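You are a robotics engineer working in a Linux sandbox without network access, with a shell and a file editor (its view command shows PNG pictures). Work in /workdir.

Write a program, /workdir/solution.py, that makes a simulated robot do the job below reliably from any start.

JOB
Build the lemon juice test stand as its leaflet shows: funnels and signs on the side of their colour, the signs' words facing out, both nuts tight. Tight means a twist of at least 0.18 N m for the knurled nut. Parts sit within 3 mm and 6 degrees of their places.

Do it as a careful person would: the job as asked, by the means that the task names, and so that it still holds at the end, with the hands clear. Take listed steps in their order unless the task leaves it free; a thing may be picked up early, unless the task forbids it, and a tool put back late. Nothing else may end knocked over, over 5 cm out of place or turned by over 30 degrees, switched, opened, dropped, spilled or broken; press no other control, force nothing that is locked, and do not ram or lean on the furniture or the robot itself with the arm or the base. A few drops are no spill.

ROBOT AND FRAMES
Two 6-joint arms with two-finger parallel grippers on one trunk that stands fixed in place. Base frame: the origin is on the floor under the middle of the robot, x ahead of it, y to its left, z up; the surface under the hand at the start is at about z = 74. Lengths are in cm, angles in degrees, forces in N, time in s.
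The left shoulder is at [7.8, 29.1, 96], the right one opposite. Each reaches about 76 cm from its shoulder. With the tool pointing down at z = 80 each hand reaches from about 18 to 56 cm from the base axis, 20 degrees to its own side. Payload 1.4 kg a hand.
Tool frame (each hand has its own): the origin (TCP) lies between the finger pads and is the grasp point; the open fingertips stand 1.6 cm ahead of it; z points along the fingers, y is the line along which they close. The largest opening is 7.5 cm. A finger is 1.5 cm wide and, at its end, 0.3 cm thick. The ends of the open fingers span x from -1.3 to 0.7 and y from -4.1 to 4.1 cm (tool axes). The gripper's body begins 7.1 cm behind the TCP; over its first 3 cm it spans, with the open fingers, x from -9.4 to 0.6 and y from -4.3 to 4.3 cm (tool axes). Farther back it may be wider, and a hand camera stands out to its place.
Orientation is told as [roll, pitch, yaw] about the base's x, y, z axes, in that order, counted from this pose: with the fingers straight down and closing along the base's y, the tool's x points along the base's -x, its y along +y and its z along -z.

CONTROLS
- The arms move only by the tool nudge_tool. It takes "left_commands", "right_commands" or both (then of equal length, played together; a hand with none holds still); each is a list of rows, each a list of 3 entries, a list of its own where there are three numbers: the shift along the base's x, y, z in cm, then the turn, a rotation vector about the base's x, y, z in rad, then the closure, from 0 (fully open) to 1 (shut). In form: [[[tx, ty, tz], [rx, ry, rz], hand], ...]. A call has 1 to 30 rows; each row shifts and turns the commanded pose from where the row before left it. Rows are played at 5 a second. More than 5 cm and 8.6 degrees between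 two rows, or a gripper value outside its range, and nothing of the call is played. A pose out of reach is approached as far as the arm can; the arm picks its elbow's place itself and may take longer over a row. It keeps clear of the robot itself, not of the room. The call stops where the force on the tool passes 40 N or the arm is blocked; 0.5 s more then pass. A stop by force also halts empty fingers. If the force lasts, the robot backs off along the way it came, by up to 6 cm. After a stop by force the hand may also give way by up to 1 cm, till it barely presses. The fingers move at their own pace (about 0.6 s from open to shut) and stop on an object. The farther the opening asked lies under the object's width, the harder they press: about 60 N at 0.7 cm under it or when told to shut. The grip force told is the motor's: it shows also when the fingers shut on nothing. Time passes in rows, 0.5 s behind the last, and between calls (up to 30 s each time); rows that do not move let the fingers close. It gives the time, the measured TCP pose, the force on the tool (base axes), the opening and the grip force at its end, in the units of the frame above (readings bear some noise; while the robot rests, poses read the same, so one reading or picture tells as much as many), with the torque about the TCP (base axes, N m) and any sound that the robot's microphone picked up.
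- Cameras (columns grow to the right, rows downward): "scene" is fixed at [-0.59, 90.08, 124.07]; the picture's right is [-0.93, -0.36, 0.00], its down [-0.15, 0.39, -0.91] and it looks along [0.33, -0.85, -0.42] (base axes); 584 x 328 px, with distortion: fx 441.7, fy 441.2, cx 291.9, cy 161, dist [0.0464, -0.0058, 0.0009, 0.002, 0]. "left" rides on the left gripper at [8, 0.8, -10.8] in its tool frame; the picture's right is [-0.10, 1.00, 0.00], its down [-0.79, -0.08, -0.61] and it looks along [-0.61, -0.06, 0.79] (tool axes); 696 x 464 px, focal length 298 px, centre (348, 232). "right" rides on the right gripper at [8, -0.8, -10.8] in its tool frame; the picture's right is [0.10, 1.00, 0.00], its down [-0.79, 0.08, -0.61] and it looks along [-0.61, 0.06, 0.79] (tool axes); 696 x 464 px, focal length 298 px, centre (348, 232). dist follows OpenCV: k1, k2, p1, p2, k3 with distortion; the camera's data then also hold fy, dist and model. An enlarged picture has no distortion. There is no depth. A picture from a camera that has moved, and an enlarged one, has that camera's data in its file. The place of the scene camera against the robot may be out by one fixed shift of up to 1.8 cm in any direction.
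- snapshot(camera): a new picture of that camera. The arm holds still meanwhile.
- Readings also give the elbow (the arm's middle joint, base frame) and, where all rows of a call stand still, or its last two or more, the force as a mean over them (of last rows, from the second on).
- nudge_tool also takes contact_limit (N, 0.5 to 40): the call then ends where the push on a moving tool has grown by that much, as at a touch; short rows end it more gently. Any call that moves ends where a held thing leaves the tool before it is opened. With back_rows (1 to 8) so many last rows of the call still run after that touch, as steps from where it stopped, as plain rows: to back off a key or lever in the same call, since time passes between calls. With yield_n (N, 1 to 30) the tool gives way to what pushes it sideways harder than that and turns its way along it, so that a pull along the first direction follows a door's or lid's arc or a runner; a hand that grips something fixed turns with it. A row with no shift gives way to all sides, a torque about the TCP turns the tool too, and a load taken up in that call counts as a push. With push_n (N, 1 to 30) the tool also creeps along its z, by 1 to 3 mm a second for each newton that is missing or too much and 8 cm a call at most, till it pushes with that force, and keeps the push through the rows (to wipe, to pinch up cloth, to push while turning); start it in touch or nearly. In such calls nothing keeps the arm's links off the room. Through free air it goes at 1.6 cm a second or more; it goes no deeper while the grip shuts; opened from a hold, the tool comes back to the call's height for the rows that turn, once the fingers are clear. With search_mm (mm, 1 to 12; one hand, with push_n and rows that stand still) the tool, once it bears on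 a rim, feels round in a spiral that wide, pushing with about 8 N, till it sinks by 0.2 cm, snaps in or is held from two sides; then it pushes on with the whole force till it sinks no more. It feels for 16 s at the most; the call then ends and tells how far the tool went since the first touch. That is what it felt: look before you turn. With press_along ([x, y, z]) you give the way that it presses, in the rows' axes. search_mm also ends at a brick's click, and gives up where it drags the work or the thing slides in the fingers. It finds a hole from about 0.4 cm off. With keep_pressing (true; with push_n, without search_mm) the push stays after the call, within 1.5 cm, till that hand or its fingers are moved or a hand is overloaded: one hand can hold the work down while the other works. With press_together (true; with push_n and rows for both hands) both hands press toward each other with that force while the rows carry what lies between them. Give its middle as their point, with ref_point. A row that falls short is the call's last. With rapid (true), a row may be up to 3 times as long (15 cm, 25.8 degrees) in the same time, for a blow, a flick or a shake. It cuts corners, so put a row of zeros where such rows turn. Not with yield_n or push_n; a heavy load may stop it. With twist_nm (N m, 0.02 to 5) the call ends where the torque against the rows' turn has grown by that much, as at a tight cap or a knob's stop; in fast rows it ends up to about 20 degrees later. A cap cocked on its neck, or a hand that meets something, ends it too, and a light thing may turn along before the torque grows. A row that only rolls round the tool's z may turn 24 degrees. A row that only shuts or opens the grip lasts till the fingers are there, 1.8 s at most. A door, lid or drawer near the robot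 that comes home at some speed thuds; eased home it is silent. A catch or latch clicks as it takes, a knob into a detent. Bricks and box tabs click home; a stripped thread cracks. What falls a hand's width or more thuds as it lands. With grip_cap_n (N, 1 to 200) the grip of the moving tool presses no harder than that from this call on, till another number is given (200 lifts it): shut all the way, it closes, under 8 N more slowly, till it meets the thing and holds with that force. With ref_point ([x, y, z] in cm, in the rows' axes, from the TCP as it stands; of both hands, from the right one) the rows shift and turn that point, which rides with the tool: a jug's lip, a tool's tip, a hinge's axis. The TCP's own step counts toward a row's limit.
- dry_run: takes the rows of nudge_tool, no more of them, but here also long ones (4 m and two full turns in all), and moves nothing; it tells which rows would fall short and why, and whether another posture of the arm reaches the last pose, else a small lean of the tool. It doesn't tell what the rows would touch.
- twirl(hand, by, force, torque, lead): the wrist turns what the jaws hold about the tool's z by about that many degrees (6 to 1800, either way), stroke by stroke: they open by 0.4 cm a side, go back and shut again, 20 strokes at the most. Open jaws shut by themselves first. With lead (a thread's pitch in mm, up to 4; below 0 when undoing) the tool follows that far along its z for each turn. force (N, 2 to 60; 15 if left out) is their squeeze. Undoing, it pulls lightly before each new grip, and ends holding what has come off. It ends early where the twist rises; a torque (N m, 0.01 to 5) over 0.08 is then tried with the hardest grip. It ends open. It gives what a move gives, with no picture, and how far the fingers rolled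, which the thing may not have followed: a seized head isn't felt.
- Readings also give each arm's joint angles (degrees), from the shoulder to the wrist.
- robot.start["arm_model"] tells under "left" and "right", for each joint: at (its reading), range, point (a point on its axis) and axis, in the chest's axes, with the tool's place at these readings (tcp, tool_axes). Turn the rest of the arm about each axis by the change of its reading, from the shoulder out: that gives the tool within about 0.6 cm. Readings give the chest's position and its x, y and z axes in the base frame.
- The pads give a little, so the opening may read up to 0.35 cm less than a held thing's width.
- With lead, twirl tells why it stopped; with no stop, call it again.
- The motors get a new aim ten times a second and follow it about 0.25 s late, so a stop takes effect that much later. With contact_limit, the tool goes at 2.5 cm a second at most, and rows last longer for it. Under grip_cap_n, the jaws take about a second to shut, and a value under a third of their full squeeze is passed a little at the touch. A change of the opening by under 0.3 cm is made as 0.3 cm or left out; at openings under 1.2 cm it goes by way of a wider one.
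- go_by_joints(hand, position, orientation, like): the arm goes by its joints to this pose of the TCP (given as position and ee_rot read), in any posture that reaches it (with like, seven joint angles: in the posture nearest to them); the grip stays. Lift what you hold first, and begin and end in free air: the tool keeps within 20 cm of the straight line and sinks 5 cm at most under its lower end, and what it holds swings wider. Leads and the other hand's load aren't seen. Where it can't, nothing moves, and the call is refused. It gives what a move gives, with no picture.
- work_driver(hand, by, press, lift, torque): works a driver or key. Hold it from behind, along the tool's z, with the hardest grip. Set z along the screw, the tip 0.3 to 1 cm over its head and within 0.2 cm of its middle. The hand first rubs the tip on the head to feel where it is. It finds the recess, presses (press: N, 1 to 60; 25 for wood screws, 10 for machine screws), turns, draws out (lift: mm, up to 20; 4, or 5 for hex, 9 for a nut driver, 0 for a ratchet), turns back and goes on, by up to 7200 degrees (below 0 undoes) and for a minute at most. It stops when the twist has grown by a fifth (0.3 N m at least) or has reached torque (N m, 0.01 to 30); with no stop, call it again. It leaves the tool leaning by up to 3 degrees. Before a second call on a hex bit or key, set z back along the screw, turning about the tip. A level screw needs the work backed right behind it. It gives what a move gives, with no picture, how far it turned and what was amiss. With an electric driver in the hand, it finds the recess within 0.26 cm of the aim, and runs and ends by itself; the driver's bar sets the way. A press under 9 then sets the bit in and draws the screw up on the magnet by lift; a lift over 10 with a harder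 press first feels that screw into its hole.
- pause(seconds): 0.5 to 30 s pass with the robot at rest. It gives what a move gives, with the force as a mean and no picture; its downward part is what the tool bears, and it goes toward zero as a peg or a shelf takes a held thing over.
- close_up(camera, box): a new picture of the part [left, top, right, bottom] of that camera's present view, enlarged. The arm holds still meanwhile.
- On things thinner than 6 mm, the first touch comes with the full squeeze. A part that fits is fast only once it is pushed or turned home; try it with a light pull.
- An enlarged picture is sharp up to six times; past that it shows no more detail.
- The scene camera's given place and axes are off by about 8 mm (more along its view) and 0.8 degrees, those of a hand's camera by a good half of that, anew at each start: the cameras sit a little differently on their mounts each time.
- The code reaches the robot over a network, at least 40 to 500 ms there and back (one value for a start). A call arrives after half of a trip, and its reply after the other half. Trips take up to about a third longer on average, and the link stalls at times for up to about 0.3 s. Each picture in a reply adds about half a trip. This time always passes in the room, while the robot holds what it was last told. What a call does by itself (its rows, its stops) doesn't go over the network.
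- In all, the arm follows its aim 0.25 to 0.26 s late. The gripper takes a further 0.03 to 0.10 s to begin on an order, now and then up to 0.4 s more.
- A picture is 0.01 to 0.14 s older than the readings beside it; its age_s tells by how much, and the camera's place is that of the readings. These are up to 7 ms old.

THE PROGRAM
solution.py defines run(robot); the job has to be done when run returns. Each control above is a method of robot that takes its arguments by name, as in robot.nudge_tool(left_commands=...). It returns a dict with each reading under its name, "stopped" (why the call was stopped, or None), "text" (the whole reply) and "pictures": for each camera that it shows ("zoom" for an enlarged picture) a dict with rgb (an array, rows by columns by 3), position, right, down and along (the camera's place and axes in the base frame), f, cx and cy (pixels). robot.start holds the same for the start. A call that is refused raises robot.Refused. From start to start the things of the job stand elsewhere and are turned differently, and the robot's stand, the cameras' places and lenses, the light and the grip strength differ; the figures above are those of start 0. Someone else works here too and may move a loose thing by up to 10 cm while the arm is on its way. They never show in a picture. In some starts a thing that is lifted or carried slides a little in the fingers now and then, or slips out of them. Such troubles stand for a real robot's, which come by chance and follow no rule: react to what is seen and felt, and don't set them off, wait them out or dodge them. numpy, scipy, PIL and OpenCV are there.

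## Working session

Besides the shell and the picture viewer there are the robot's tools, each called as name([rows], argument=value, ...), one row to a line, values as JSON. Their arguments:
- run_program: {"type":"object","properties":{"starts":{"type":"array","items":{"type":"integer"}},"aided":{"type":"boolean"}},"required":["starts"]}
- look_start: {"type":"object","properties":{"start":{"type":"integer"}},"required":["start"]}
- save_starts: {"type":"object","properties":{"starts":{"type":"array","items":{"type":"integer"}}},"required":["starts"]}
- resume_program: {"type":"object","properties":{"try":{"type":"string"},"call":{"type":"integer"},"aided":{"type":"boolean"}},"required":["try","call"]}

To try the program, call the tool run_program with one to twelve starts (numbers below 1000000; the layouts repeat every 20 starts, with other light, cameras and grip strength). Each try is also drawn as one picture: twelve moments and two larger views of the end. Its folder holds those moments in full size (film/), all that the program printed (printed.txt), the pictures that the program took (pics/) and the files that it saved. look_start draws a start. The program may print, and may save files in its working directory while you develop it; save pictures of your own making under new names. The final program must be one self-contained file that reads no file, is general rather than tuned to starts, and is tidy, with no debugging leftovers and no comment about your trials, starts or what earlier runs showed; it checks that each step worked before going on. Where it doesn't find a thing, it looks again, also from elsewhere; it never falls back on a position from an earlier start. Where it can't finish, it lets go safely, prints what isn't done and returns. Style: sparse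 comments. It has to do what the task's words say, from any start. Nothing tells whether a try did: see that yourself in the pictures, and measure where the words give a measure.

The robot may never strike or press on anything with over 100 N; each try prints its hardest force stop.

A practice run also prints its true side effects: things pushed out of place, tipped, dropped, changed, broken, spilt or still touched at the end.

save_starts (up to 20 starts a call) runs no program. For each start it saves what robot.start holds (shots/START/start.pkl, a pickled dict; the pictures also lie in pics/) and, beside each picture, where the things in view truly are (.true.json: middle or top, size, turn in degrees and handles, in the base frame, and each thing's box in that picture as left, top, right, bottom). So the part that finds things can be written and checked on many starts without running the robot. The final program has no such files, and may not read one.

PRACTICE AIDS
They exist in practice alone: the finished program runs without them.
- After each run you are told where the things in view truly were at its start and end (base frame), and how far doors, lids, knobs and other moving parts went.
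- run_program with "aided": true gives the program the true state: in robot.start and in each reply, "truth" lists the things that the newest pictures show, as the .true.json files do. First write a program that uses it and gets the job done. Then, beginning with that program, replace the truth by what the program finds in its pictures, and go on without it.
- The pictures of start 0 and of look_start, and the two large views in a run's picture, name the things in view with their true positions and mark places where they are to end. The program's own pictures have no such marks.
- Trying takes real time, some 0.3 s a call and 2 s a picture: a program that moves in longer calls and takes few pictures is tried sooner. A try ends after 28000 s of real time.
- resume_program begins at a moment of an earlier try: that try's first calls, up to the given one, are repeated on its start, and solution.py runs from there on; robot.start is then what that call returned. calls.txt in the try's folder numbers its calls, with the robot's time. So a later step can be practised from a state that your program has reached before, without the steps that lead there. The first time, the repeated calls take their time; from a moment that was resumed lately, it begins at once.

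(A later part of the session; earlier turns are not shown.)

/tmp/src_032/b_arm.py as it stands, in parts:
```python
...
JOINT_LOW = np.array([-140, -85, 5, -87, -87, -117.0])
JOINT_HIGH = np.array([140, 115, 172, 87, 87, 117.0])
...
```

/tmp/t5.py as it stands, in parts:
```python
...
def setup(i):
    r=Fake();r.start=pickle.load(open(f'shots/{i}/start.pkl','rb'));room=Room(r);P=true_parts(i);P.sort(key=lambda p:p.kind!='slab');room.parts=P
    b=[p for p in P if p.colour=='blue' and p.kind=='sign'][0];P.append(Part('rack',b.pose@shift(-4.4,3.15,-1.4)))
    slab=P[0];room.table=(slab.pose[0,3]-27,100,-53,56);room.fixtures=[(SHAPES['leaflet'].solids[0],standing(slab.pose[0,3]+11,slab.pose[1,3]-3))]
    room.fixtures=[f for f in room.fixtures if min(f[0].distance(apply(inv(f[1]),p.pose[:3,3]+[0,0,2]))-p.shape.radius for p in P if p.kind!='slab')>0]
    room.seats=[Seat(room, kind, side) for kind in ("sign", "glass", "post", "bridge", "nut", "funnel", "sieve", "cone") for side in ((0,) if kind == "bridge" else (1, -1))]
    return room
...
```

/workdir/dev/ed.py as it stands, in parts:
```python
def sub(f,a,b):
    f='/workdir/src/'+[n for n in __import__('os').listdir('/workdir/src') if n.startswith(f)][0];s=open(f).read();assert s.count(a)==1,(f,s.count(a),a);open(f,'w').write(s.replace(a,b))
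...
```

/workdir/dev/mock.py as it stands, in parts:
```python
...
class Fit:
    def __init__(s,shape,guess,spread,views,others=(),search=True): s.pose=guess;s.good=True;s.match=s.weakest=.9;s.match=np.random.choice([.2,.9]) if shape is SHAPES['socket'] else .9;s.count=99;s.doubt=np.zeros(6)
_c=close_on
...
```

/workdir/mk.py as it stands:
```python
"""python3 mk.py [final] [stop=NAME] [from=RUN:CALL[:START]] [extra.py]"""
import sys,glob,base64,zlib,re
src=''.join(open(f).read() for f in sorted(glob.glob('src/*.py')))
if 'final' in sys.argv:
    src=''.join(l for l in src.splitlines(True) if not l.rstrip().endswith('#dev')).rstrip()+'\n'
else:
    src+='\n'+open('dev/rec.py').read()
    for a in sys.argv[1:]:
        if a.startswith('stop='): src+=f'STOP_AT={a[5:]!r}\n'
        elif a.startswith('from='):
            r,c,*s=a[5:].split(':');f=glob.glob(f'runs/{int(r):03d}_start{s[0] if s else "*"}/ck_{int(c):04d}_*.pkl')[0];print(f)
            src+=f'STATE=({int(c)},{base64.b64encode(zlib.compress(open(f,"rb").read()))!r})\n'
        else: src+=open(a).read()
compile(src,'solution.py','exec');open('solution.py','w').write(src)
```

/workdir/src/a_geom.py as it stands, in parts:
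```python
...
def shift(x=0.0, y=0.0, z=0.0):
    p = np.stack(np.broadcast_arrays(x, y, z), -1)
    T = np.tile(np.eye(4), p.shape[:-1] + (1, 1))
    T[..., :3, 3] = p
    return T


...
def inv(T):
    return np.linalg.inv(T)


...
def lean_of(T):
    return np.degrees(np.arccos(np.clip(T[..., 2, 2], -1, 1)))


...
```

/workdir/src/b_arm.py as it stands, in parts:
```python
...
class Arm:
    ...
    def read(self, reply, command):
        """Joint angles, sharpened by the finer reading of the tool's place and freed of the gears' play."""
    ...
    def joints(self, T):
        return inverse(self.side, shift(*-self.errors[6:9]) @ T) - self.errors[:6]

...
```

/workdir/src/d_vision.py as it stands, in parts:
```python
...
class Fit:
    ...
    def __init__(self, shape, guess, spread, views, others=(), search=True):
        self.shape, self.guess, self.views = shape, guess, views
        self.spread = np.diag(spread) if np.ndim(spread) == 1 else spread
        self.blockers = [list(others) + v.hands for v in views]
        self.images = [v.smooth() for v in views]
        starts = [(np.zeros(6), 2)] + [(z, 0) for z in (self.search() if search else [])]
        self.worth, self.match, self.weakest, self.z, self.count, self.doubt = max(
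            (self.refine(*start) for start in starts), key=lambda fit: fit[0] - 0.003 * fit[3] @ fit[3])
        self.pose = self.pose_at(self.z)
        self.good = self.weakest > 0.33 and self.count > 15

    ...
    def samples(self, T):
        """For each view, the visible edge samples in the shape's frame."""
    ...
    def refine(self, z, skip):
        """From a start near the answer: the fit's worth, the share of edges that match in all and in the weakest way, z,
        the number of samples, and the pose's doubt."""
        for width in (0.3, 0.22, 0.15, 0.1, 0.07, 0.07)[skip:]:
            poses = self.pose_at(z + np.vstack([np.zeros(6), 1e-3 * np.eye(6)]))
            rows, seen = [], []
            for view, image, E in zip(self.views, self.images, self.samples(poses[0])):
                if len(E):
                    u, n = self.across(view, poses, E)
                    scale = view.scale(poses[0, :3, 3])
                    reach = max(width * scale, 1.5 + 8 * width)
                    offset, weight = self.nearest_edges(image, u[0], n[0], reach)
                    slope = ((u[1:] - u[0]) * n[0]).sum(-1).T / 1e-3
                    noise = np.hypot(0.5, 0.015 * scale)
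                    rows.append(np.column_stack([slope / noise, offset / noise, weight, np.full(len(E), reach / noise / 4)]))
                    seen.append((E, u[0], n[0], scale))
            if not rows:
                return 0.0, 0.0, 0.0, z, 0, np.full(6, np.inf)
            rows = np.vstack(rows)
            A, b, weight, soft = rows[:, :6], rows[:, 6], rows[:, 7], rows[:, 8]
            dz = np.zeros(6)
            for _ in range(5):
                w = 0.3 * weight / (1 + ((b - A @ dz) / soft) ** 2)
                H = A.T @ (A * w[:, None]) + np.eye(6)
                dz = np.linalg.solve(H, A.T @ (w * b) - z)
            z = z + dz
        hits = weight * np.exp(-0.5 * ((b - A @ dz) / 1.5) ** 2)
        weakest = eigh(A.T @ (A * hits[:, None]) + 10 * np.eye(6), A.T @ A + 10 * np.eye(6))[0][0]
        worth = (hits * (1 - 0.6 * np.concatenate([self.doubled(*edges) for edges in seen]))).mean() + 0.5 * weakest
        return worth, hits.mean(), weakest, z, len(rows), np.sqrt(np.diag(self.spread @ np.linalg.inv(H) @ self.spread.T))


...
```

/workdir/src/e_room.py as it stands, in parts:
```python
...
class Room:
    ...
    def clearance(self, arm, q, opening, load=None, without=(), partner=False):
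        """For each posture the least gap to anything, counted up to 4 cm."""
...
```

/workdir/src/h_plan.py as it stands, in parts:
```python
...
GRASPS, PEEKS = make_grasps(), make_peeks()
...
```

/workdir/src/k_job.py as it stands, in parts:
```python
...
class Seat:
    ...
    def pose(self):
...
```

```bash
cd /workdir && cat src/k_job.py dev/rec.py dev/ed.py; cat /tmp/t5.py; cat dev/lab.py
```

```text
# ---------------------------------------------------------------- the job

class Seat:
    """A place in the stand: on top of its supports, at an offset in the first one's frame."""

    def __init__(self, room, kind, side):
        self.room, self.kind, self.side = room, kind, side
        self.colour = ("red" if side > 0 else "blue") if kind in ("sign", "funnel") else kind
        self.name = kind + {1: " on the red side", 0: "", -1: " on the blue side"}[side]
        self.part, self.done = None, False

    def below(self, kind, side=None):
        return next(s.part for s in self.room.seats if s.kind == kind and side in (None, s.side))

    @property
    def support(self):
        if self.kind in ("nut", "funnel"):
            return self.below("bridge")
        if self.kind in ("sieve", "cone"):
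            return self.below("funnel" if self.kind == "sieve" else "sieve", self.side)
        return self.room.parts[0]

    def pose(self):
        slab, T, s = self.room.parts[0].pose, self.support.pose, self.side
        if self.kind in ("nut", "funnel"):
            T = T @ turn(Z, 180 * (abs(yaw_of(inv(slab) @ T)) > 90))
        x, y, rim = dict(
            sign=(SLOT_X, SLOT_Y, SLAB_TOP), glass=(RING_X, ROW_Y, SLAB_TOP), post=(SOCKET_X, ROW_Y, SLAB_TOP),
            bridge=(0, ROW_Y, SLAB_TOP - DEPTH["post"] + POST_TOP), nut=(SOCKET_X, 0, POST_TOP - POST_WOOD),
            funnel=(RING_X, 0, BRIDGE_TOP), sieve=(0, 0, FUNNEL_TOP), cone=(0, 0, 3.2))[self.kind]
        T = T @ shift(s * x, y, rim - DEPTH[self.kind])
        return standing(*T[:3, 3], yaw_of(slab)) if self.kind == "sieve" else T

    def takes(self, part):
        miss = inv(self.pose()) @ part.pose
        askew = wrap(yaw_of(miss), part.shape.period) if part.shape.period else 0
        return norm(miss[:2, 3]) < 0.7 and abs(miss[2, 3]) < 0.45 and abs(askew) < 4.5


def step_on(room, part, goals, seat=None):
    """Takes the next step toward one of the goals, in a seat or on the table; tells if the part is there."""
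    steps = Planner(room, part, goals).steps()
    how, arm, grasp, pose = steps[0]
    say(room.robot.t, len(room.robot.log), part.name, [(h, a.name, round(180 - lean_of(g.pose)), T[:2, 3]) for h, a, g, T in steps]) #dev
    try:
        if how == "pick":
            pick(room, arm, part, grasp)
        elif how == "air":
            hand_over(room, part, arm, grasp, pose)
        elif seat and part.kind == "cone" and not part.keyed:
            read_socket(room, arm)
            return False
        elif how == "table" or not seat:
            set_down(room, arm, pose)
        else:
            insert(room, arm, seat, pose)
            let_go(room, arm)
            say('    result', step_to(seat.pose(), part.pose), seat.takes(part)); truth(part.kind) #dev
            return seat.takes(part)
    except Dropped:
        arm = room.holder(part)
        say('    DROP', (arm.tool @ arm.load[1])[:3, 3]); truth(part.kind) #dev
        part.pose, arm.load = standing(*(arm.tool @ arm.load[1])[:2, 3]), None
        arm.grip(FULL_OPENING)
        find_again(room, arm, part)
        return False
    except Trouble as trouble:
        say('    TROUBLE', trouble) #dev
        part.setbacks.append((arm, pose @ grasp.pose))
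        return False
    return how == "seat"


def make_way(room, part, goals):
    """Moves aside the nearest loose part that keeps the hands from this one."""
    parts = room.parts
    loose = [p for p in parts if p is not part and not p.done and p.kind not in ("slab", "rack", "sign")]
    loose.sort(key=lambda p: norm(p.pose[:2, 3] - part.pose[:2, 3]))
    for count, other in enumerate(loose[:4]):
        room.parts = [p for p in parts if p not in loose[:count + 1]]
        try:
            Planner(room, part, goals).steps()
        except NoWay:
            continue
        finally:
            room.parts = parts
        places = free_poses(room, other, keep_out=[(drum((20, 0), (20, 9)), upright(part.pose))])
        if places and any(step_on(room, other, places) for _ in range(8)):
            return
    raise Trouble(f"no grasp gets the {part.name} to its place")


def fill(room, seat):
    free = [p for p in room.parts if (p.kind, p.colour) == (seat.kind, seat.colour) and not p.done]
    part = min(free, key=lambda p: norm(p.pose[:2, 3] - seat.pose()[:2, 3]))
    for _ in range(20):
        goals = turned(seat.pose(), 30 if part.kind == "cone" and not part.keyed else part.shape.period)
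        try:
            if step_on(room, part, goals, seat):
                part.done, seat.part = True, part
                return
        except NoWay:
            make_way(room, part, goals)
    raise Trouble(f"the {part.name} could not be put in its place")


def build(room):
    for seat in room.seats:
        if seat.part is None:
            fill(room, seat)
            if seat.kind == "nut":
                screw_on(room, seat)
            seat.done = True
            checkpoint(room, f'{seat.kind}{seat.side}') #dev


def withdraw(room):
    """Sets down whatever is still held and draws both hands back."""
    for arm in room.arms:
        with contextlib.suppress(Trouble):
            if arm.load:
                part = arm.load[0]
                any(step_on(room, part, free_poses(room, part)) for _ in range(4))
    for arm in room.arms + room.arms[:1]:
        with contextlib.suppress(Trouble):
            room.park(arm)


def run(robot):
    room = Room(robot)
    room.seats = [Seat(room, kind, side) for kind in ("sign", "glass", "post", "bridge", "nut", "funnel", "sieve", "cone")
                  for side in ((0,) if kind == "bridge" else (1, -1))]
    try:
        survey(room)
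        checkpoint(room, 'survey') #dev
        build(room)
    except (Trouble, robot.Refused) as trouble:
        say(traceback.format_exc()) #dev
        print(f"Stopped: {trouble}.")
    withdraw(room)
    left = [seat.name for seat in room.seats if not seat.done]
    print("Not done: " + ", ".join(left) if left else "The stand is built.")
import pickle, time, base64, zlib, traceback, io
np.set_printoptions(precision=2, suppress=True, linewidth=220)
def say(*a):
    print(*[str(x).replace('array(','').replace('np.float64','') for x in a],file=open('say.txt','a'))
class Rec:
    def __init__(s,robot,base=0):
        s._r=robot;s.start=robot.start;s.Refused=robot.Refused;s.log=[None]*base+[('start',{},s.strip(robot.start))];s.t=0;s.views=[]
    def strip(s,r):
        r=dict(r)
        if 'pictures' in r: r['pictures']={k:{a:b for a,b in p.items() if a!='rgb'} for k,p in r['pictures'].items()}
        return r
    def __getattr__(s,name):
        if name.startswith('__'): raise AttributeError(name)
        def f(**kw):
            try: r=getattr(s._r,name)(**kw)
            except s.Refused as e:
                s.log.append((name,kw,{'refused':str(e)}));say('   REFUSED',len(s.log)-1,e);raise
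            s.log.append((name,kw,s.strip(r)));s.t=r.get('time_s',s.t);s.last=r
            if r.get('stopped'): say('   STOP',len(s.log)-1,r['stopped'])
            for l in r.get('text','').split('\n'):
                if 'sound' in l or 'heard' in l: say('   SOUND',len(s.log)-1,l)
            return r
        return f
    def save(s): pickle.dump(s.log,open('log.pkl','wb'))
class _P(pickle.Pickler):
    def persistent_id(s,o):
        if isinstance(o,type) and globals().get(o.__name__) is o and o.__module__==Room.__module__: return ('c',o.__name__)
        if type(o).__name__=='Rec': return ('r',)
        if isinstance(o,Shape):
            for k,v in SHAPES.items():
                if v is o: return ('s',k)
def dumps(o):
    b=io.BytesIO();_P(b).dump(o);return b.getvalue()
def loads(data,robot):
    class U(pickle.Unpickler):
        def persistent_load(s,p): return robot if p[0]=='r' else globals()[p[1]] if p[0]=='c' else SHAPES[p[1]]
    return U(io.BytesIO(data)).load()
class Halt(BaseException): pass
STOP_AT=None;STATE=None
def checkpoint(room,name):
    n=len(room.robot.log)-1
    open(f'ck_{n:04d}_{name}.pkl','wb').write(dumps(room));say('CK',n,name,room.robot.t,round(time.time()-T0),round(time.process_time()))
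    if name==STOP_AT: raise Halt()
T0=time.time()
_Fit=Fit
class Fit(_Fit):
    def __init__(s,shape,guess,spread,views,others=(),*a,**k):
        super().__init__(shape,guess,spread,views,others,*a,**k)
        kind=[n for n,v in SHAPES.items() if v is shape]
        if kind and REC and all(hasattr(v,'call') for v in views):
            with open('fits.pkl','ab') as f: f.write(dumps(dict(kind=kind[0],guess=guess,spread=s.spread,pose=s.pose,match=s.match,others=[(o.corners,T) for o,T in others],views=[dict(call=v.call,f=v.f,centre=v.centre,pose=v.pose,hands=[(o.corners,T) for o,T in v.hands]) for v in views])))
_look=Room.look
def _looked(room,arm,points=None):
    v=_look(room,arm,points);v.call=len(room.robot.log)-1;cv2.imwrite(f'p{v.call}.png',v.rgb[:,:,::-1]);return v
Room.look=_looked
REC=None
_run=run
def run(robot):
    global REC
    REC=r=Rec(robot,STATE[0] if STATE else 0)
    try:
        if STATE: resumed(loads(zlib.decompress(base64.b64decode(STATE[1])),r))
        else: _run(r)
    except Halt: pass
    except Exception:
        say(traceback.format_exc());print(traceback.format_exc()[-600:])
    finally: r.save()
def truth(*names):
    for l in REC.log[:-6:-1]:
        if l and l[2].get('truth'):
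            T=l[2]['truth'];T=T['things'] if isinstance(T,dict) and 'things' in T else T
            say('    TRUE',[tuple(v for k,v in t.items() if k not in('box','size','foot_top_z')) for t in T if any(n in t['name'] for n in names)]);return
def fresh(room):
    room.arms[0].mate,room.arms[1].mate=room.arms[::-1]
    for p in room.parts: p.shape=SHAPES[p.kind]
    for a in room.arms:
        if not hasattr(a,'gain'): a.gain,a.bias,a.threshold=np.ones(6),np.zeros(6),np.full((2,6),1.35)
def resumed(room):
    fresh(room)
    try: build(room)
    except Trouble: say(traceback.format_exc())
    withdraw(room)
def sub(f,a,b):
    f='/workdir/src/'+[n for n in __import__('os').listdir('/workdir/src') if n.startswith(f)][0];s=open(f).read();assert s.count(a)==1,(f,s.count(a),a);open(f,'w').write(s.replace(a,b))
def between(f,a,z,b):
    """replaces from the start of a up to the start of z (None: end of file)"""
    f='/workdir/src/'+[n for n in __import__('os').listdir('/workdir/src') if n.startswith(f)][0];s=open(f).read();assert s.count(a)==1,(f,s.count(a),a);i=s.index(a);j=s.index(z,i+1) if z else len(s);open(f,'w').write(s[:i]+b+s[j:])
exec(open('/workdir/dev/lab.py').read())
say=lambda *a:None
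def setup(i):
    r=Fake();r.start=pickle.load(open(f'shots/{i}/start.pkl','rb'));room=Room(r);P=true_parts(i);P.sort(key=lambda p:p.kind!='slab');room.parts=P
    b=[p for p in P if p.colour=='blue' and p.kind=='sign'][0];P.append(Part('rack',b.pose@shift(-4.4,3.15,-1.4)))
    slab=P[0];room.table=(slab.pose[0,3]-27,100,-53,56);room.fixtures=[(SHAPES['leaflet'].solids[0],standing(slab.pose[0,3]+11,slab.pose[1,3]-3))]
    room.fixtures=[f for f in room.fixtures if min(f[0].distance(apply(inv(f[1]),p.pose[:3,3]+[0,0,2]))-p.shape.radius for p in P if p.kind!='slab')>0]
    room.seats=[Seat(room, kind, side) for kind in ("sign", "glass", "post", "bridge", "nut", "funnel", "sieve", "cone") for side in ((0,) if kind == "bridge" else (1, -1))]
    return room
if __name__=='__main__':
  for i in map(int,sys.argv[1:]):
    room=setup(i);out=[]
    for seat in room.seats:
        t=time.time();T=seat.pose();p=min([p for p in room.parts if (p.kind,p.colour)==(seat.kind,seat.colour) and not p.done],key=lambda p:norm(p.pose[:2,3]-T[:2,3]))
        try:
            P=Planner(room,p,turned(T,p.shape.period));pl=P.steps()
            if len(pl)>2 or P.total>4.5: out.append(f'{p.name}{seat.side} {P.total:.1f} {time.time()-t:.0f}s '+' '.join(f'{h[0]}{a.name[0].upper()}{180-lean_of(g.pose):.0f}/{leeway(a.joints(P_@g.pose)):.0f}' for h,a,g,P_ in pl))
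        except Trouble as e: out.append(f'!!! {e}')
        p.pose=T;p.done=True;seat.part=p
    print(i,'\n    '.join(out),flush=True)
import sys,glob,os,pickle,time
sys.path.insert(0,'/workdir')
for _f in sorted(glob.glob('/workdir/src/*.py')): exec(compile(open(_f).read(),_f,'exec'))
from mont import mont
from lay import things
np.set_printoptions(precision=2,suppress=True,linewidth=200)
class Fake: pass
def rundir(n,s=None): return glob.glob(f'/workdir/runs/{int(n):03d}_start{"*" if s is None else s}')[0]
def survey_data(d,cal=True):
    r=Fake();r.start=pickle.load(open(d+'/log.pkl','rb'))[0][2];room=Room(r);A={a.name:a for a in room.arms};V=[]
    for p in pickle.load(open(d+'/views.pkl','rb')):
        a=A[p['arm']];a.q=a.command=p['posture'];V.append(View(p,a,[]))
    def repose():
        for v in V: T=v.arm.tool_at(v.posture);v.set_pose(T@v.arm.camera_mount());v.hands=hand_solids(T,7.5)
    repose()
    if os.path.exists(d+'/cal.pkl'): S,F=pickle.load(open(d+'/cal.pkl','rb'))
    else:
        S=[(i,v.inverse@f.pose) for i,v in enumerate(V[:18]) for f in [slab_in(v)] if f];F={a.name:fingers_in([v for v in V if v.arm is a]) for a in room.arms}
        pickle.dump((S,F),open(d+'/cal.pkl','wb'))
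    S=[(V[i],T) for i,T in S];F={A[k]:f for k,f in F.items()}
    slab=calibrate(room.arms,S,F);repose()
    return room,V,S,F,slab
def overlay(view,shape,T,E=None,size=420,pad=15,col=(0,255,0)):
    if E is None:
        eye=apply(inv(T),view.eye);E=shape.outline(eye)
        for s in shape.solids: E=E[~s.hides(eye,E[:,:3],-.04)]
    u=view.project(apply(T,E[:,:3]));lo=u.min(0)-pad;hi=u.max(0)+pad;k=min(size*1.5/(hi-lo)[0],size/(hi-lo)[1]);c=(lo+hi)/2
    o=np.array([size*.75,size/2])-c*k
    im=cv2.warpAffine((255*(view.rgb[:,:,::-1]/255.)**.75).astype(np.uint8),np.array([[k,0,o[0]],[0,k,o[1]]]),(int(size*1.5),size),flags=cv2.INTER_CUBIC)
    for p in u*k+o: cv2.circle(im,(int(p[0]*16),int(p[1]*16)),14,col,-1,cv2.LINE_AA,4)
    return im
KIND={'marble slab':'slab','funnel bridge':'bridge','square post':'post','test glass':'glass','knurled nut':'nut','pip sieve':'sieve','reamer cone':'cone','post holder':'rack'}
def true_parts(i,slab=None,T=None):
    out=[]
    for t in (T or things(i%20)):
        n=t['name'];k=KIND.get(n) or n.split()[1];P=standing(t['centre'][0],t['centre'][1],t['foot_top_z'][0],t['yaw'])
        if k=='funnel': P=P@shift(y=.95)
        out.append(Part(k,P,None if n in KIND else n.split()[0]))
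    if slab is not None:
        D=slab@inv([p for p in out if p.kind=='slab'][0].pose)
        for p in out: p.pose=D@p.pose
    return out
import io
def fits(d):
    class U(pickle.Unpickler):
        def persistent_load(s,p): return None if p[0]=='r' else globals()[p[1]] if p[0]=='c' else SHAPES[p[1]]
    f=open(d+'/fits.pkl','rb');out=[]
    while True:
        try: out.append(U(f).load())
        except EOFError: return out
def ck(d,call):
    class U(pickle.Unpickler):
        def persistent_load(s,p): return None if p[0]=='r' else globals()[p[1]] if p[0]=='c' else SHAPES[p[1]]
    return U(open(glob.glob(f'{d}/ck_{call:04d}_*')[0],'rb')).load()
def view_of(d,v):
    V=View.__new__(View);f=f'{d}/p{v["call"]}.png'
    V.rgb=cv2.imread(f)[:,:,::-1].copy();V.size=np.array(V.rgb.shape[1::-1]);V.f=v['f'];V.centre=v['centre'];V.set_pose(v['pose']);V.hands=[(Solid(c),T) for c,T in v['hands']];V.call=v['call'];return V
def refit(d,F,**k): return Fit(SHAPES[F['kind']],F['guess'],k.pop('spread',F['spread']),[view_of(d,v) for v in F['views']],[(Solid(c),T) for c,T in F['others']],**k)
def show(d,calls,out='v/a.png',cols=3,w=620):
    """pictures with the visible edge samples of all fits made on them"""
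    FS=fits(d);ims=[]
    for c in calls:
        im=None
        for F in FS:
            for v in F['views']:
                if v['call']!=c: continue
                V=view_of(d,v)
                if im is None: im=cv2.resize((255*(V.rgb[:,:,::-1]/255.)**.75).astype(np.uint8),None,fx=1.5,fy=1.5,interpolation=cv2.INTER_CUBIC)
                f=Fit.__new__(Fit);f.shape=SHAPES[F['kind']];f.views=[V];f.blockers=[[(Solid(c_),T) for c_,T in F['others']]+V.hands]
                E=f.samples(F['pose'])[0]
                for p in (V.project(apply(F['pose'],E[:,:3]))+.5)*1.5-.5: cv2.circle(im,(int(p[0]*16),int(p[1]*16)),30,(0,255,0) if F['match']>.3 else (255,0,255),-1,cv2.LINE_AA,4)
        if im is None: im=cv2.imread(f'{d}/p{c}.png')
        cv2.putText(im,str(c),(5,30),0,1,(0,255,255),2);ims.append(im)
    mont(ims,out,cols,w)
def dims(make,p0,recs,sig=.1,iters=5,widths=(.2,.15,.1,.07,.05),loose=1.):
    """recs: (dir, fit record). Joint Gauss-Newton on the shape's parameters and all poses."""
    names=list(p0);p=np.array([p0[n] for n in names],float);p_0=p.copy();mk=lambda p:make(**dict(zip(names,p)))
    D=[]
    for d,F in recs:
        f=Fit.__new__(Fit);f.views=[view_of(d,v) for v in F['views']][-1:];f.guess=F['pose'];f.spread=F['spread']*loose;f.images=[v.smooth() for v in f.views]
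        f.blockers=[[(Solid(c),T) for c,T in F['others']]+v.hands for v in f.views];f.z=np.zeros(6);D.append(f)
    for width in widths:
      for rep in range(2):
        S=mk(p);Sp=[mk(p+1e-3*e) for e in np.eye(len(p))];H=np.eye(len(p))/sig**2;g=-(p-p_0)/sig**2;keep=[];ms=[]
        for f in D:
            v=f.views[0];poses=f.pose_at(f.z+np.vstack([np.zeros(6),1e-3*np.eye(6)]));T=poses[0];eye=apply(inv(T),v.eye);E=S.outline(eye);m=np.ones(len(E),bool)
            for so in S.solids: m&=~so.hides(eye,E[:,:3],-.04)
            P=apply(T,E[:,:3]);m&=v.inside(v.project(P),5)&v.sees(P,f.blockers[0],-.1)
            u,n=f.across(v,poses,E[m]);sc=v.scale(T[:3,3]);reach=max(width*sc,2);off,w=f.nearest_edges(f.images[0],u[0],n[0],reach);noise=np.hypot(.5,.015*sc)
            A=((u[1:]-u[0])*n[0]).sum(-1).T/1e-3/noise;b=off/noise
            B=np.array([((v.project(apply(T,o[m,:3]))-u[0])*n[0]).sum(-1)/1e-3/noise if len(o)==len(m) else 0*b for o in (s.outline(eye) for s in Sp)]).T
            w2=.3*w/(1+(b/(reach/noise/2.5))**2);Haa=A.T@(A*w2[:,None])+np.eye(6);Hab=A.T@(B*w2[:,None]);ga=A.T@(w2*b)-f.z;K=np.linalg.inv(Haa)
            H+=B.T@(B*w2[:,None])-Hab.T@K@Hab;g+=B.T@(w2*b)-Hab.T@K@ga;keep.append((K,Hab,ga));ms.append(np.mean(w*np.exp(-.5*(b/1.5)**2)))
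        dp=np.linalg.solve(H,g);p=p+dp
        for f,(K,Hab,ga) in zip(D,keep): f.z=f.z+K@(ga-Hab@dp)
    print({n:(round(float(x),3),round(float(s),3)) for n,x,s in zip(names,p,np.sqrt(np.diag(np.linalg.inv(H))))},np.array(ms))
    return mk(p),D
def recs(kind,runs,least=.3):
    return [(rundir(*(r if isinstance(r,tuple) else (r,))),F) for r in runs for F in fits(rundir(*(r if isinstance(r,tuple) else (r,)))) if F['kind']==kind and F['match']>least]
def show_dims(S,D,idx,cols=3):
    mont([overlay(D[i].views[0],S,D[i].pose_at(D[i].z)) for i in idx],'v/a.png',cols,620)
def motion_log(d,room=None):
    """per nudge call and arm: (call, arm, commands, q before, q after)"""
    L=pickle.load(open(d+'/log.pkl','rb'));k=next(i for i,l in enumerate(L) if l)
    if room is None: r=Fake();r.start=L[k][2];room=Room(r)
    out=[]
    for i,(name,kw,r) in list(enumerate(L))[k+1:] if not k else [(i,L[i]) for i in range(k+1,len(L))]:
        if name!='nudge_tool' or 'refused' in r: continue
        for a in room.arms:
            rows=kw.get(a.name+'_commands')
            if rows:
                T=forward(a.side,a.command);C=[a.command]
                for t,w,_ in rows: T=moved(T,np.r_[t,np.degrees(w)]);C.append(inverse(a.side,T))
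                q0=a.q.copy();a.command=C[-1];a.read(r,r['stopped']);out.append((i,a,np.array(C),q0,a.q.copy()))
    return out
def bench(d):
    """room with calibrated arms, survey views, slab pose"""
    L=pickle.load(open(d+'/log.pkl','rb'));n=int(sorted(glob.glob(d+'/ck_*survey*'))[0].split('ck_')[1][:4]);old=ck(d,n)
    r=Fake();r.start=L[0][2];room=Room(r);V=[];A={a.name:a for a in room.arms}
    for a,o in zip(room.arms,old.arms): a.errors=o.errors
    for i,(name,kw,rep) in enumerate(L[:n+1]):
        if 'left_joint angles' in rep:
            for a in room.arms: a.read(rep,None)
        if name=='snapshot':
            a=A[kw['camera']];p=dict(rep['pictures'][a.name]);p['rgb']=cv2.imread(f'{d}/p{i}.png')[:,:,::-1].copy();v=View(p,a,hand_solids(a.tool,7.5));v.call=i;V.append(v)
    for a in room.arms: a.wood=wood_of([v for v in V if v.arm is a])
    return room,V,old.parts[0].pose
```

```bash
cd /workdir && python3 - <<'E'
exec(open('/workdir/dev/ed.py').read())
sub('d_','self.worth, self.match, self.weakest, self.z, self.count, self.doubt = max(','self.worth, self.match, self.weakest, self.z, self.count = max(')
sub('d_','''        """From a start near the answer: the fit's worth, the share of edges that match in all and in the weakest way, z,
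        the number of samples, and the pose's doubt."""''','''        """Gives the fit's worth, the share of edges that match in all and in the weakest way, z and the number of samples."""''')
sub('d_','return 0.0, 0.0, 0.0, z, 0, np.full(6, np.inf)','return 0.0, 0.0, 0.0, z, 0')
sub('d_','return worth, hits.mean(), weakest, z, len(rows), np.sqrt(np.diag(self.spread @ np.linalg.inv(H) @ self.spread.T))','return worth, hits.mean(), weakest, z, len(rows)')
s=open('dev/mock.py').read().replace('s.doubt=np.zeros(6)','s.worth=1');open('dev/mock.py','w').write(s)
for f in ('src/h_plan.py','src/i_survey.py'):
    s=open(f).read().rstrip()+'\n\n\n';open(f,'w').write(s)
E
grep -n doubt src/*.py; cp /tmp/t5.py /tmp/q7.py /tmp/q1.py dev/ 2>/dev/null; nproc; (timeout 500 python3 dev/mock.py 2 | tail -5) & (timeout 500 python3 /tmp/t5.py 7 8) & (timeout 500 python3 /tmp/t5.py 11 13 19 12); wait
```

```text
src/j_hands.py:118:    for back, doubt in ((3.5, 0.5), (1.5, 0.15), (0, 0.1)):
src/j_hands.py:119:        view = room.look(taker, np.vstack([corners_of(part, shift(d, d, d) @ pose) for d in (-doubt, doubt)]))
src/j_hands.py:121:        fit = Fit(part.shape, pose, doubt * np.array([1, 1, 1, 4, 4, 4]), [view])
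2
7 red sign1 12.1 3s pL21/25 aR180/23 aL42/18 sL42/9
    post1 5.4 0s pL28/19 tL28/27 pR28/31 sR28/10
    bridge0 5.6 8s pR7/24 tR7/23 pR42/46 sR42/15
    nut1 10.4 1s pR35/39 sR35/14
    blue funnel-1 4.9 0s pR56/7 sR56/16
1075.100000000002 719 cone [('seat', 'left', 35, [49.26, 13.92]))]
    TROUBLE the cone's socket can't be made out
1086.500000000002 723 cone [('seat', 'left', 35, [49.26, 13.92]))]
1097.9000000000021 727 cone [('seat', 'left', 35, [49.26, 13.92]))]
layout 2 sim 1127 calls 747 cpu 17
8 red sign1 10.0 3s pL35/33 aR159/29 aL14/15 sL14/16
    blue sign-1 11.7 2s pL28/25 aR180/26 aL42/17 sL42/8
    nut-1 10.4 0s pL35/45 sL35/11
    red funnel1 6.3 1s pR35/27 tR35/44 pL14/30 sL14/18
    blue funnel-1 7.1 3s pR35/32 tR35/45 pL28/28 sL28/16
    sieve1 4.4 0s pR7/21 tR7/29 pL21/38 sL21/17
11 red sign1 11.0 3s pL28/28 aR180/26 aL42/17 sL42/15
    blue sign-1 17.4 3s pL21/23 aR131/13 aL131/44 aR49/14 sR49/27
    !!! no grasp gets the glass to its place
    nut1 10.1 0s pL28/42 sL28/6
    nut-1 9.0 0s pL7/41 tL7/24 pR15/17 sR15/6
    blue funnel-1 5.1 0s pR56/11 sR56/22
    sieve1 5.4 0s pR7/22 tR7/28 pL42/38 sL42/16
13 red sign1 11.3 2s pL28/20 aR180/26 aL42/17 sL42/10
    blue sign-1 17.9 1s pL28/21 aR131/9 aL131/44 aR56/17 sR56/14
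    post-1 6.6 0s pL35/11 tL35/39 pR42/41 sR42/14
    nut1 10.2 0s pL35/39 sL35/13
    nut-1 15.9 1s pL7/33 tL7/29 pR42/29 sR42/12
    red funnel1 5.3 0s pR63/22 sR63/14
    sieve1 6.2 0s pR14/23 tR14/15 pL49/43 sL49/15
19 !!! no grasp gets the glass to its place
    nut1 10.3 0s pR35/42 sR35/14
    nut-1 5.3 0s pL15/35 sL15/7
    blue funnel-1 4.7 0s pR56/28 sR56/12
    sieve-1 4.7 0s pR7/24 tR7/24 pL28/41 sL28/13
    cone-1 4.6 0s pR0/37 tR0/30 pL28/34 sL28/15
12 red sign1 5.5 0s pL49/29 sL49/8
    post1 4.7 0s pL21/19 tL21/39 pR21/40 sR21/17
    nut1 6.7 0s pR21/10 sR21/11
    nut-1 5.3 0s pL15/26 sL15/8
    blue funnel-1 8.9 1s pR49/11 tR49/45 pL35/43 sL35/19
```

```bash
cd /workdir && cat > /tmp/g1.py <<'E'
exec(open('/tmp/t5.py').read().split("if __name__")[0])
for i in (8,11,19):
    room=setup(i)
    for p in room.parts:
        if p.kind!='glass': continue
        out=[]
        for a in room.arms:
            G=GRASPS['glass'];T=p.pose@np.array([g.pose for g in G]);q=a.joints(T);q2=a.joints(shift(z=2.5)@T)
            e=np.nan_to_num(np.minimum(q[:,2],q2[:,2]));ok=(np.minimum(q-JOINT_LOW,JOINT_HIGH-q).min(1)>2)
            e=e*ok
            for k in np.argsort(-e)[:4]:
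                if e[k]>0: out.append((a.name,round(e[k]),round(180-lean_of(G[k].pose)),round(G[k].pose[2,3],1),round(float(room.clearance(a,q[k],G[k].opening,without=[p])[0]),1)))
        print(i,p.pose[:2,3],out[:5] if max(o[1] for o in out)<50 else '')
E
python3 /tmp/g1.py; grep -n "STOP\|glass" runs/039_start31/say.txt | head -40
```

```text
8 [36.  23.8] 
8 [75.6 30.8] 
11 [30.5 -6.9] 
11 [76.3 28.4] 
19 [72.7 42.4] 
19 [42.9 43. ] 
21:      cand glass 0.92 0.48 0.41 465 [74.64 31.2 ]
22:      cand glass 0.69 0.55 0.51 462 [30.19 -6.09]
23:      cand glass 0.58 0.34 0.25 456 [76.26 32.56]
24:      cand glass 0.53 0.26 0.21 432 [71.95 27.69]
25:stock [ 28.   97.  -57.5  53. ] [('slab', [57.45,  0.74]), 82), ('bridge', [40.42,  1.37]), 87), ('red funnel', [ 65.09, -28.9 ]), 87), ('blue funnel', [ 71.72, -44.34]), 123), ('cone', [ 38.45, -29.17]), 6), ('cone', [ 31.84, -14.66]), -16), ('rack', [57.27, 31.96]), -91), ('red sign', [54.18, 36.41]), -91), ('blue sign', [54.05, 27.61]), -91), ('post', [59.97, 35.52]), -91), ('post', [59.86, 28.32]), -91), ('sieve', [ 46.95, -46.27]), 0), ('sieve', [ 50.99, -22.91]), 0), ('nut', [37.42, 36.55]), 0), ('nut', [39.85, 19.04]), 0), ('glass', [74.64, 31.2 ]), 0), ('glass', [30.19, -6.09]), 0)]
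118:428.1 170 glass [('pick', 'left', 28, [30.19, -6.09])), ('seat', 'left', 28, [57.29,  5.75]))]
119:    see glass 0.7 0.55 157 [-0.   -0.36  0.15 -0.96  0.17  0.  ]
123:    held glass 0.57 0.3 128 [ 0.05  0.   -0.11 -0.01 -0.13  0.01]
124:    held glass 0.68 0.53 128 [-0.01  0.01 -0.06 -0.11 -1.48  0.06]
125:    held glass 0.66 0.5 128 [-0.    0.    0.   -0.03  0.01  0.02]
126:447.8 181 glass [('seat', 'left', 27, [57.29,  5.75]))]
127:    held glass 0.69 0.49 128 [ 0.01 -0.01 -0.01  0.04  0.09 -0.02]
131:    held glass 0.69 0.53 128 [-0.    0.    0.   -0.03 -0.06  0.01]
136:    held glass 0.69 0.54 107 [-0.05  0.01  0.01 -0.08 -0.38  0.03]
139:    TRUE [('test glass', [57.8, 4.2, 79.3], 22.0, 0), ('test glass', [76.3, 28.4, 77.8], -35.0, 0)]
140:    see glass 0.73 0.5 133 [ 0.04 -0.04  0.06 -0.47 -0.22 -0.  ]
142:    TRUE [('test glass', [57.8, 4.2, 79.3], 22.0, 0), ('test glass', [76.3, 28.4, 77.8], -35.0, 0)]
143:CK 200 glass1 475.7 348 52
144:475.7 201 glass [('pick', 'left', 56, [74.64, 31.2 ])), ('seat', 'left', 56, [55.99, -4.41]))]
145:    see glass 0.57 0.33 157 [ 0.48  0.25 -0.26  0.49 -0.04  0.  ]
147:   STOP 204 stopped in row 1 (left hand): the force on the tool passed its limit at 40 N (the readings are from after the stop); the commanded pose is now the measured one
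153:    TROUBLE the fingers missed the glass
154:507.7 216 glass [('pick', 'left', 56, [75.13, 31.44])), ('seat', 'left', 56, [55.99, -4.41]))]
155:    see glass 0.58 0.43 158 [-0.13 -1.18  0.37 -0.22  0.24  0.  ]
169:583.9 240 glass [('pick', 'left', 56, [75.  , 30.27])), ('seat', 'left', 56, [55.99, -4.41]))]
170:    see glass 0.53 0.32 157 [-0.31  0.05 -0.45  0.45  0.26  0.  ]
171:   STOP 247 stopped in row 28 (left hand): the force on the tool passed its limit at 40 N (the readings are from after the stop); the commanded pose is now the measured one
174:607.7 250 glass [('pick', 'left', 56, [75.  , 30.27])), ('seat', 'left', 56, [55.99, -4.41]))]
175:    see glass 0.61 0.45 154 [-0.2   0.06 -0.5   0.12 -0.04 -0.  ]
180:    held glass 0.71 0.56 89 [-0.36 -0.05 -0.06  0.27 -0.25 -0.37]
181:    held glass 0.71 0.59 89 [-0.   -0.01  0.    0.04 -0.   -0.03]
182:624.6 259 glass [('seat', 'left', 56, [55.99, -4.41]))]
183:   STOP 261 stopped in row 6 (left hand): the arm was blocked; the commanded pose is now the measured one
185:    held glass 0.78 0.65 88 [ 0.02 -0.   -0.04 -0.01  0.13  0.09]
189:    held glass 0.8 0.73 88 [-0.01 -0.    0.01 -0.   -0.1   0.01]
194:    held glass 0.77 0.71 67 [ 0.01  0.01 -0.01 -0.03  0.12  0.04]
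197:    TRUE [('test glass', [57.8, 4.2, 79.3], 22.0, 0), ('test glass', [56.0, -6.0, 79.3], -84.0, 0)]
198:    see glass 0.75 0.66 132 [ 0.05  0.06  0.13 -0.19  0.37 -0.  ]
200:    TRUE [('test glass', [57.8, 4.2, 79.3], 22.0, 0), ('test glass', [56.1, -6.0, 79.3], -84.0, 0)]
201:CK 288 glass-1 669.4 508 115
```

```bash
cd /workdir && cat > /tmp/g1.py <<'E'
exec(open('/tmp/t5.py').read().split("if __name__")[0])
for i in (8,11,19):
    room=setup(i)
    print([(p.name,p.pose[:2,3].round()) for p in room.parts if p.pose[1,3]>10])
    room.parts=[p for p in room.parts if p.kind!='sign']
    for p in room.parts:
        if p.kind!='glass' or p.pose[0,3]<60: continue
        out=[]
        for a in room.arms:
            G=GRASPS['glass'];T=p.pose@np.array([g.pose for g in G]);q=a.joints(T);q2=a.joints(shift(z=2.5)@T)
            e=np.nan_to_num(np.minimum(q[:,2],q2[:,2]));ok=(np.minimum(q-JOINT_LOW,JOINT_HIGH-q).min(1)>2)
            e=e*ok
            for k in np.argsort(-e)[:16]:
                if e[k]>0: print((a.name,round(e[k]),round(180-lean_of(G[k].pose)),round(G[k].pose[2,3],1),round(float(room.clearance(a,q[k],G[k].opening,without=[p])[0]),1)),q[k].round())
E
python3 /tmp/g1.py
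```

```text
[('blue sign', array([57., 35.])), ('nut', array([45., 48.])), ('nut', array([36., 31.])), ('red sign', array([54., 43.])), ('post', array([60., 44.])), ('post', array([63., 37.])), ('glass', array([36., 24.])), ('glass', array([76., 31.])), ('rack', array([59., 40.]))]
('left', 64, 67, np.float64(7.5), -0.1) [ -0.  67.  64. -18.  -4.  -2.]
('left', 62, 67, np.float64(7.5), -0.3) [  4.  68.  62. -16.  13.   6.]
('left', 59, 67, np.float64(7.5), 2.3) [ -4.  69.  59. -13. -21.  -9.]
('left', 58, 63, np.float64(7.6), 1.0) [-0. 68. 59. -9. -4. -2.]
('left', 58, 63, np.float64(6.1), -0.5) [ -0.  70.  58. -11.  -4.  -2.]
('left', 56, 63, np.float64(7.6), -0.4) [ 3. 68. 57. -7. 13.  7.]
('left', 56, 63, np.float64(6.1), -0.5) [ 3. 71. 56. -9. 13.  7.]
('left', 52, 63, np.float64(7.6), 2.8) [ -4.  70.  53.  -4. -20. -11.]
('left', 52, 63, np.float64(6.1), 1.9) [ -4.  72.  53.  -6. -20. -11.]
('left', 52, 67, np.float64(7.5), -2.2) [ 7. 72. 52. -7. 30. 14.]
('left', 45, 63, np.float64(6.1), -2.1) [ 7. 76. 45.  1. 29. 16.]
('left', 45, 63, np.float64(7.6), -2.1) [ 7. 74. 45.  2. 29. 16.]
('left', 44, 56, np.float64(7.7), 1.4) [-0. 71. 46.  7. -3. -2.]
('left', 44, 56, np.float64(6.2), 1.3) [-0. 73. 45.  6. -3. -2.]
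('left', 43, 67, np.float64(7.5), 2.3) [ -7.  76.  43.   0. -37. -19.]
('left', 41, 56, np.float64(7.7), -0.3) [ 3. 72. 43.  9. 12.  8.]
[('blue sign', array([56., 26.])), ('nut', array([41., 18.])), ('nut', array([39., 35.])), ('red sign', array([56., 34.])), ('post', array([62., 33.])), ('post', array([61., 26.])), ('glass', array([76., 28.])), ('rack', array([59., 30.]))]
('left', 60, 67, np.float64(7.5), -0.1) [ -0.  69.  60. -16.   4.   2.]
('left', 58, 67, np.float64(7.5), -2.1) [ -4.  70.  58. -14. -13.  -6.]
('left', 54, 67, np.float64(7.5), -1.5) [  3.  71.  54. -11.  21.  10.]
('left', 54, 63, np.float64(7.6), 0.1) [-0. 70. 54. -7.  4.  2.]
('left', 54, 63, np.float64(6.1), -0.5) [-0. 72. 54. -8.  4.  2.]
('left', 52, 63, np.float64(7.6), -2.2) [ -4.  71.  52.  -5. -12.  -6.]
('left', 52, 63, np.float64(6.1), -2.1) [ -4.  73.  52.  -7. -12.  -6.]
('left', 47, 63, np.float64(7.6), -1.7) [ 3. 73. 48. -2. 20. 11.]
('left', 47, 67, np.float64(7.5), -0.1) [ -7.  74.  47.  -5. -30. -14.]
('left', 47, 63, np.float64(6.1), -1.7) [ 3. 75. 47. -3. 20. 11.]
('left', 39, 63, np.float64(6.1), -0.5) [ -7.  78.  39.   4. -28. -16.]
('left', 39, 63, np.float64(7.6), 0.4) [ -7.  76.  40.   5. -28. -16.]
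('left', 37, 56, np.float64(7.7), 0.1) [-1. 74. 39. 10.  4.  2.]
('left', 37, 56, np.float64(6.2), 0.1) [-1. 77. 38.  9.  4.  2.]
('left', 35, 67, np.float64(7.5), -0.1) [ 6. 80. 36.  4. 37. 19.]
('left', 34, 56, np.float64(7.7), -2.2) [ -4.  76.  36.  13. -11.  -8.]
[('blue sign', array([53., 34.])), ('nut', array([34., 34.])), ('red sign', array([56., 42.])), ('post', array([61., 39.])), ('post', array([58., 33.])), ('glass', array([73., 42.])), ('glass', array([43., 43.])), ('rack', array([57., 37.]))]
('left', 73, 67, np.float64(7.5), -1.6) [ 10.  63.  73. -22.  -1.  -0.]
('left', 70, 67, np.float64(7.5), -1.1) [ 14.  64.  70. -20.  17.   7.]
('left', 69, 67, np.float64(7.5), -0.8) [  7.  64.  69. -19. -18.  -8.]
('left', 68, 63, np.float64(7.6), -0.8) [ 10.  63.  68. -14.  -1.  -0.]
('left', 68, 63, np.float64(6.1), -1.7) [ 10.  65.  68. -16.  -1.  -0.]
('left', 65, 63, np.float64(7.6), -0.5) [ 14.  64.  65. -11.  16.   8.]
('left', 65, 63, np.float64(6.1), -1.0) [ 14.  66.  65. -13.  16.   8.]
('left', 64, 63, np.float64(7.6), -0.4) [  7.  64.  65. -11. -17.  -9.]
('left', 64, 63, np.float64(6.1), -0.9) [  7.  66.  64. -13. -17.  -9.]
('left', 60, 67, np.float64(7.5), 0.0) [ 18.  68.  60. -10.  33.  16.]
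('left', 59, 67, np.float64(7.5), -1.1) [  3.  68.  59.  -9. -34. -17.]
('left', 57, 56, np.float64(7.7), 0.6) [10. 65. 58.  1. -0. -0.]
('left', 57, 56, np.float64(6.2), -0.1) [10. 67. 57. -1. -0. -0.]
('left', 54, 63, np.float64(6.1), 0.0) [17. 71. 54. -3. 32. 18.]
('left', 54, 63, np.float64(7.6), 0.0) [17. 69. 55. -1. 32. 18.]
('left', 53, 56, np.float64(6.2), -0.3) [14. 69. 54.  3. 14. 10.]
```

```bash
cd /workdir && sed -n 153,170p runs/039_start31/say.txt | cut -c1-200; (timeout 500 python3 dev/mock.py 11 k=sign,glass,post | cut -c1-200| tail -14) & (timeout 500 python3 dev/mock.py 19 k=sign,glass,post | cut -c1-200 | tail -14); wait
```

```text
    TROUBLE the fingers missed the glass
507.7 216 glass [('pick', 'left', 56, [75.13, 31.44])), ('seat', 'left', 56, [55.99, -4.41]))]
    see glass 0.58 0.43 158 [-0.13 -1.18  0.37 -0.22  0.24  0.  ]
514.8 218 post [('pick', 'left', 21, [59.86, 28.32])), ('seat', 'left', 21, [40., 28.]))]
    see post 0.9 0.82 61 [ 0.19  0.01  0.01 -0.03  0.1   0.04]
    came [-0.12 -0.04 -0.31 -0.07  0.39 -0.22]
     trim 3 [-0.26 -0.   -0.42 -0.01  0.53 -0.18]
    sank [ 0.05 -0.03  0.36 -0.03 -0.42 -0.2 ]
    sank [-0.02 -0.01 -0.05 -0.03 -0.15 -0.18]
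    width 1.73
    held post 0.87 0.72 48 [ 0.31  0.07  0.45 -0.27  0.08  0.16]
    held post 0.91 0.75 60 [ 0.05  0.    0.   -0.02  0.4   0.01]
568.1 232 post [('seat', 'left', 21, [40., 28.]))]
    held post 0.93 0.86 59 [-0.02 -0.01  0.02  0.04 -0.1  -0.01]
    set [-0.05  0.08 -0.22  0.07 -0.02  0.16]
    see post 0.9 0.81 76 [ 0.06 -0.03  0.06  0.01  0.02  0.17]
583.9 240 glass [('pick', 'left', 56, [75.  , 30.27])), ('seat', 'left', 56, [55.99, -4.41]))]
    see glass 0.53 0.32 157 [-0.31  0.05 -0.45  0.45  0.26  0.  ]
16.799999999999997 13 red sign [('seat', 'left', 28, [51.66, -3.42]))]
48.100000000000016 41 blue sign [('pick', 'left', 21, [52.7, 33.9])), ('seat', 'left', 21, [49.77, 18.09]))]
61.00000000000002 51 blue sign [('seat', 'left', 21, [49.77, 18.09]))]
81.5 73 glass [('pick', 'left', 28, [42.9, 43. ])), ('seat', 'left', 28, [56.35,  2.61]))]
90.80000000000001 81 glass [('seat', 'left', 28, [56.35,  2.61]))]
119.59999999999997 108 post [('pick', 'left', 28, [61. , 39.3])), ('seat', 'left', 28, [41.4, 34. ]))]
132.69999999999993 118 post [('seat', 'left', 28, [41.4, 34. ]))]
145.89999999999992 126 glass [('pick', 'left', 56, [72.7, 42.4])), ('seat', 'left', 56, [55.44, 12.97]))]
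158.99999999999991 136 glass [('seat', 'left', 56, [55.44, 12.97]))]
181.29999999999987 158 post [('pick', 'left', 49, [58.4, 32.6])), ('seat', 'left', 49, [56.99, -4.67]))]
197.19999999999982 170 post [('seat', 'left', 49, [56.99, -4.67]))]
226.39999999999975 197 post [('pick', 'left', 14, [41.35, 34.09])), ('seat', 'left', 14, [54.81, 20.24]))]
238.69999999999976 205 post [('seat', 'left', 14, [54.81, 20.24]))]
layout 19 sim 265 calls 232 cpu 41
165.09999999999994 95 blue sign [('air', 'left', 131, [29.94,  0.07])), ('air', 'right', 49, [36.03,  1.71])), ('seat', 'right', 49, [ 60.26, -12.57]))]
201.69999999999993 110 blue sign [('air', 'right', 49, [36.03,  1.71])), ('seat', 'right', 49, [ 60.26, -12.57]))]
242.5999999999999 126 blue sign [('seat', 'right', 49, [ 60.26, -12.57]))]
281.2000000000001 155 glass [('pick', 'left', 35, [30.5, -6.9])), ('seat', 'left', 35, [57.92,  4.09]))]
297.20000000000005 164 glass [('seat', 'left', 35, [57.92,  4.09]))]
323.60000000000025 191 post [('pick', 'left', 28, [61.3, 26.1])), ('seat', 'left', 28, [43., 25.]))]
334.5000000000003 199 post [('seat', 'left', 28, [43., 25.]))]
346.5000000000003 207 glass [('pick', 'left', 63, [76.3, 28.4])), ('seat', 'left', 63, [56.11, -6.15]))]
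357.80000000000024 215 glass [('seat', 'left', 63, [56.11, -6.15]))]
380.1000000000003 237 post [('pick', 'left', 28, [42.96, 24.97])), ('seat', 'left', 28, [59.19, 11.28]))]
391.0000000000003 245 post [('seat', 'left', 28, [59.19, 11.28]))]
418.00000000000045 272 post [('pick', 'left', 56, [61.7, 33.3])), ('seat', 'left', 56, [ 54.84, -13.34]))]
430.1000000000005 280 post [('seat', 'left', 56, [ 54.84, -13.34]))]
layout 11 sim 461 calls 307 cpu 53
```

```bash
cd /workdir && python3 mk.py
```

```text
(no output)
```

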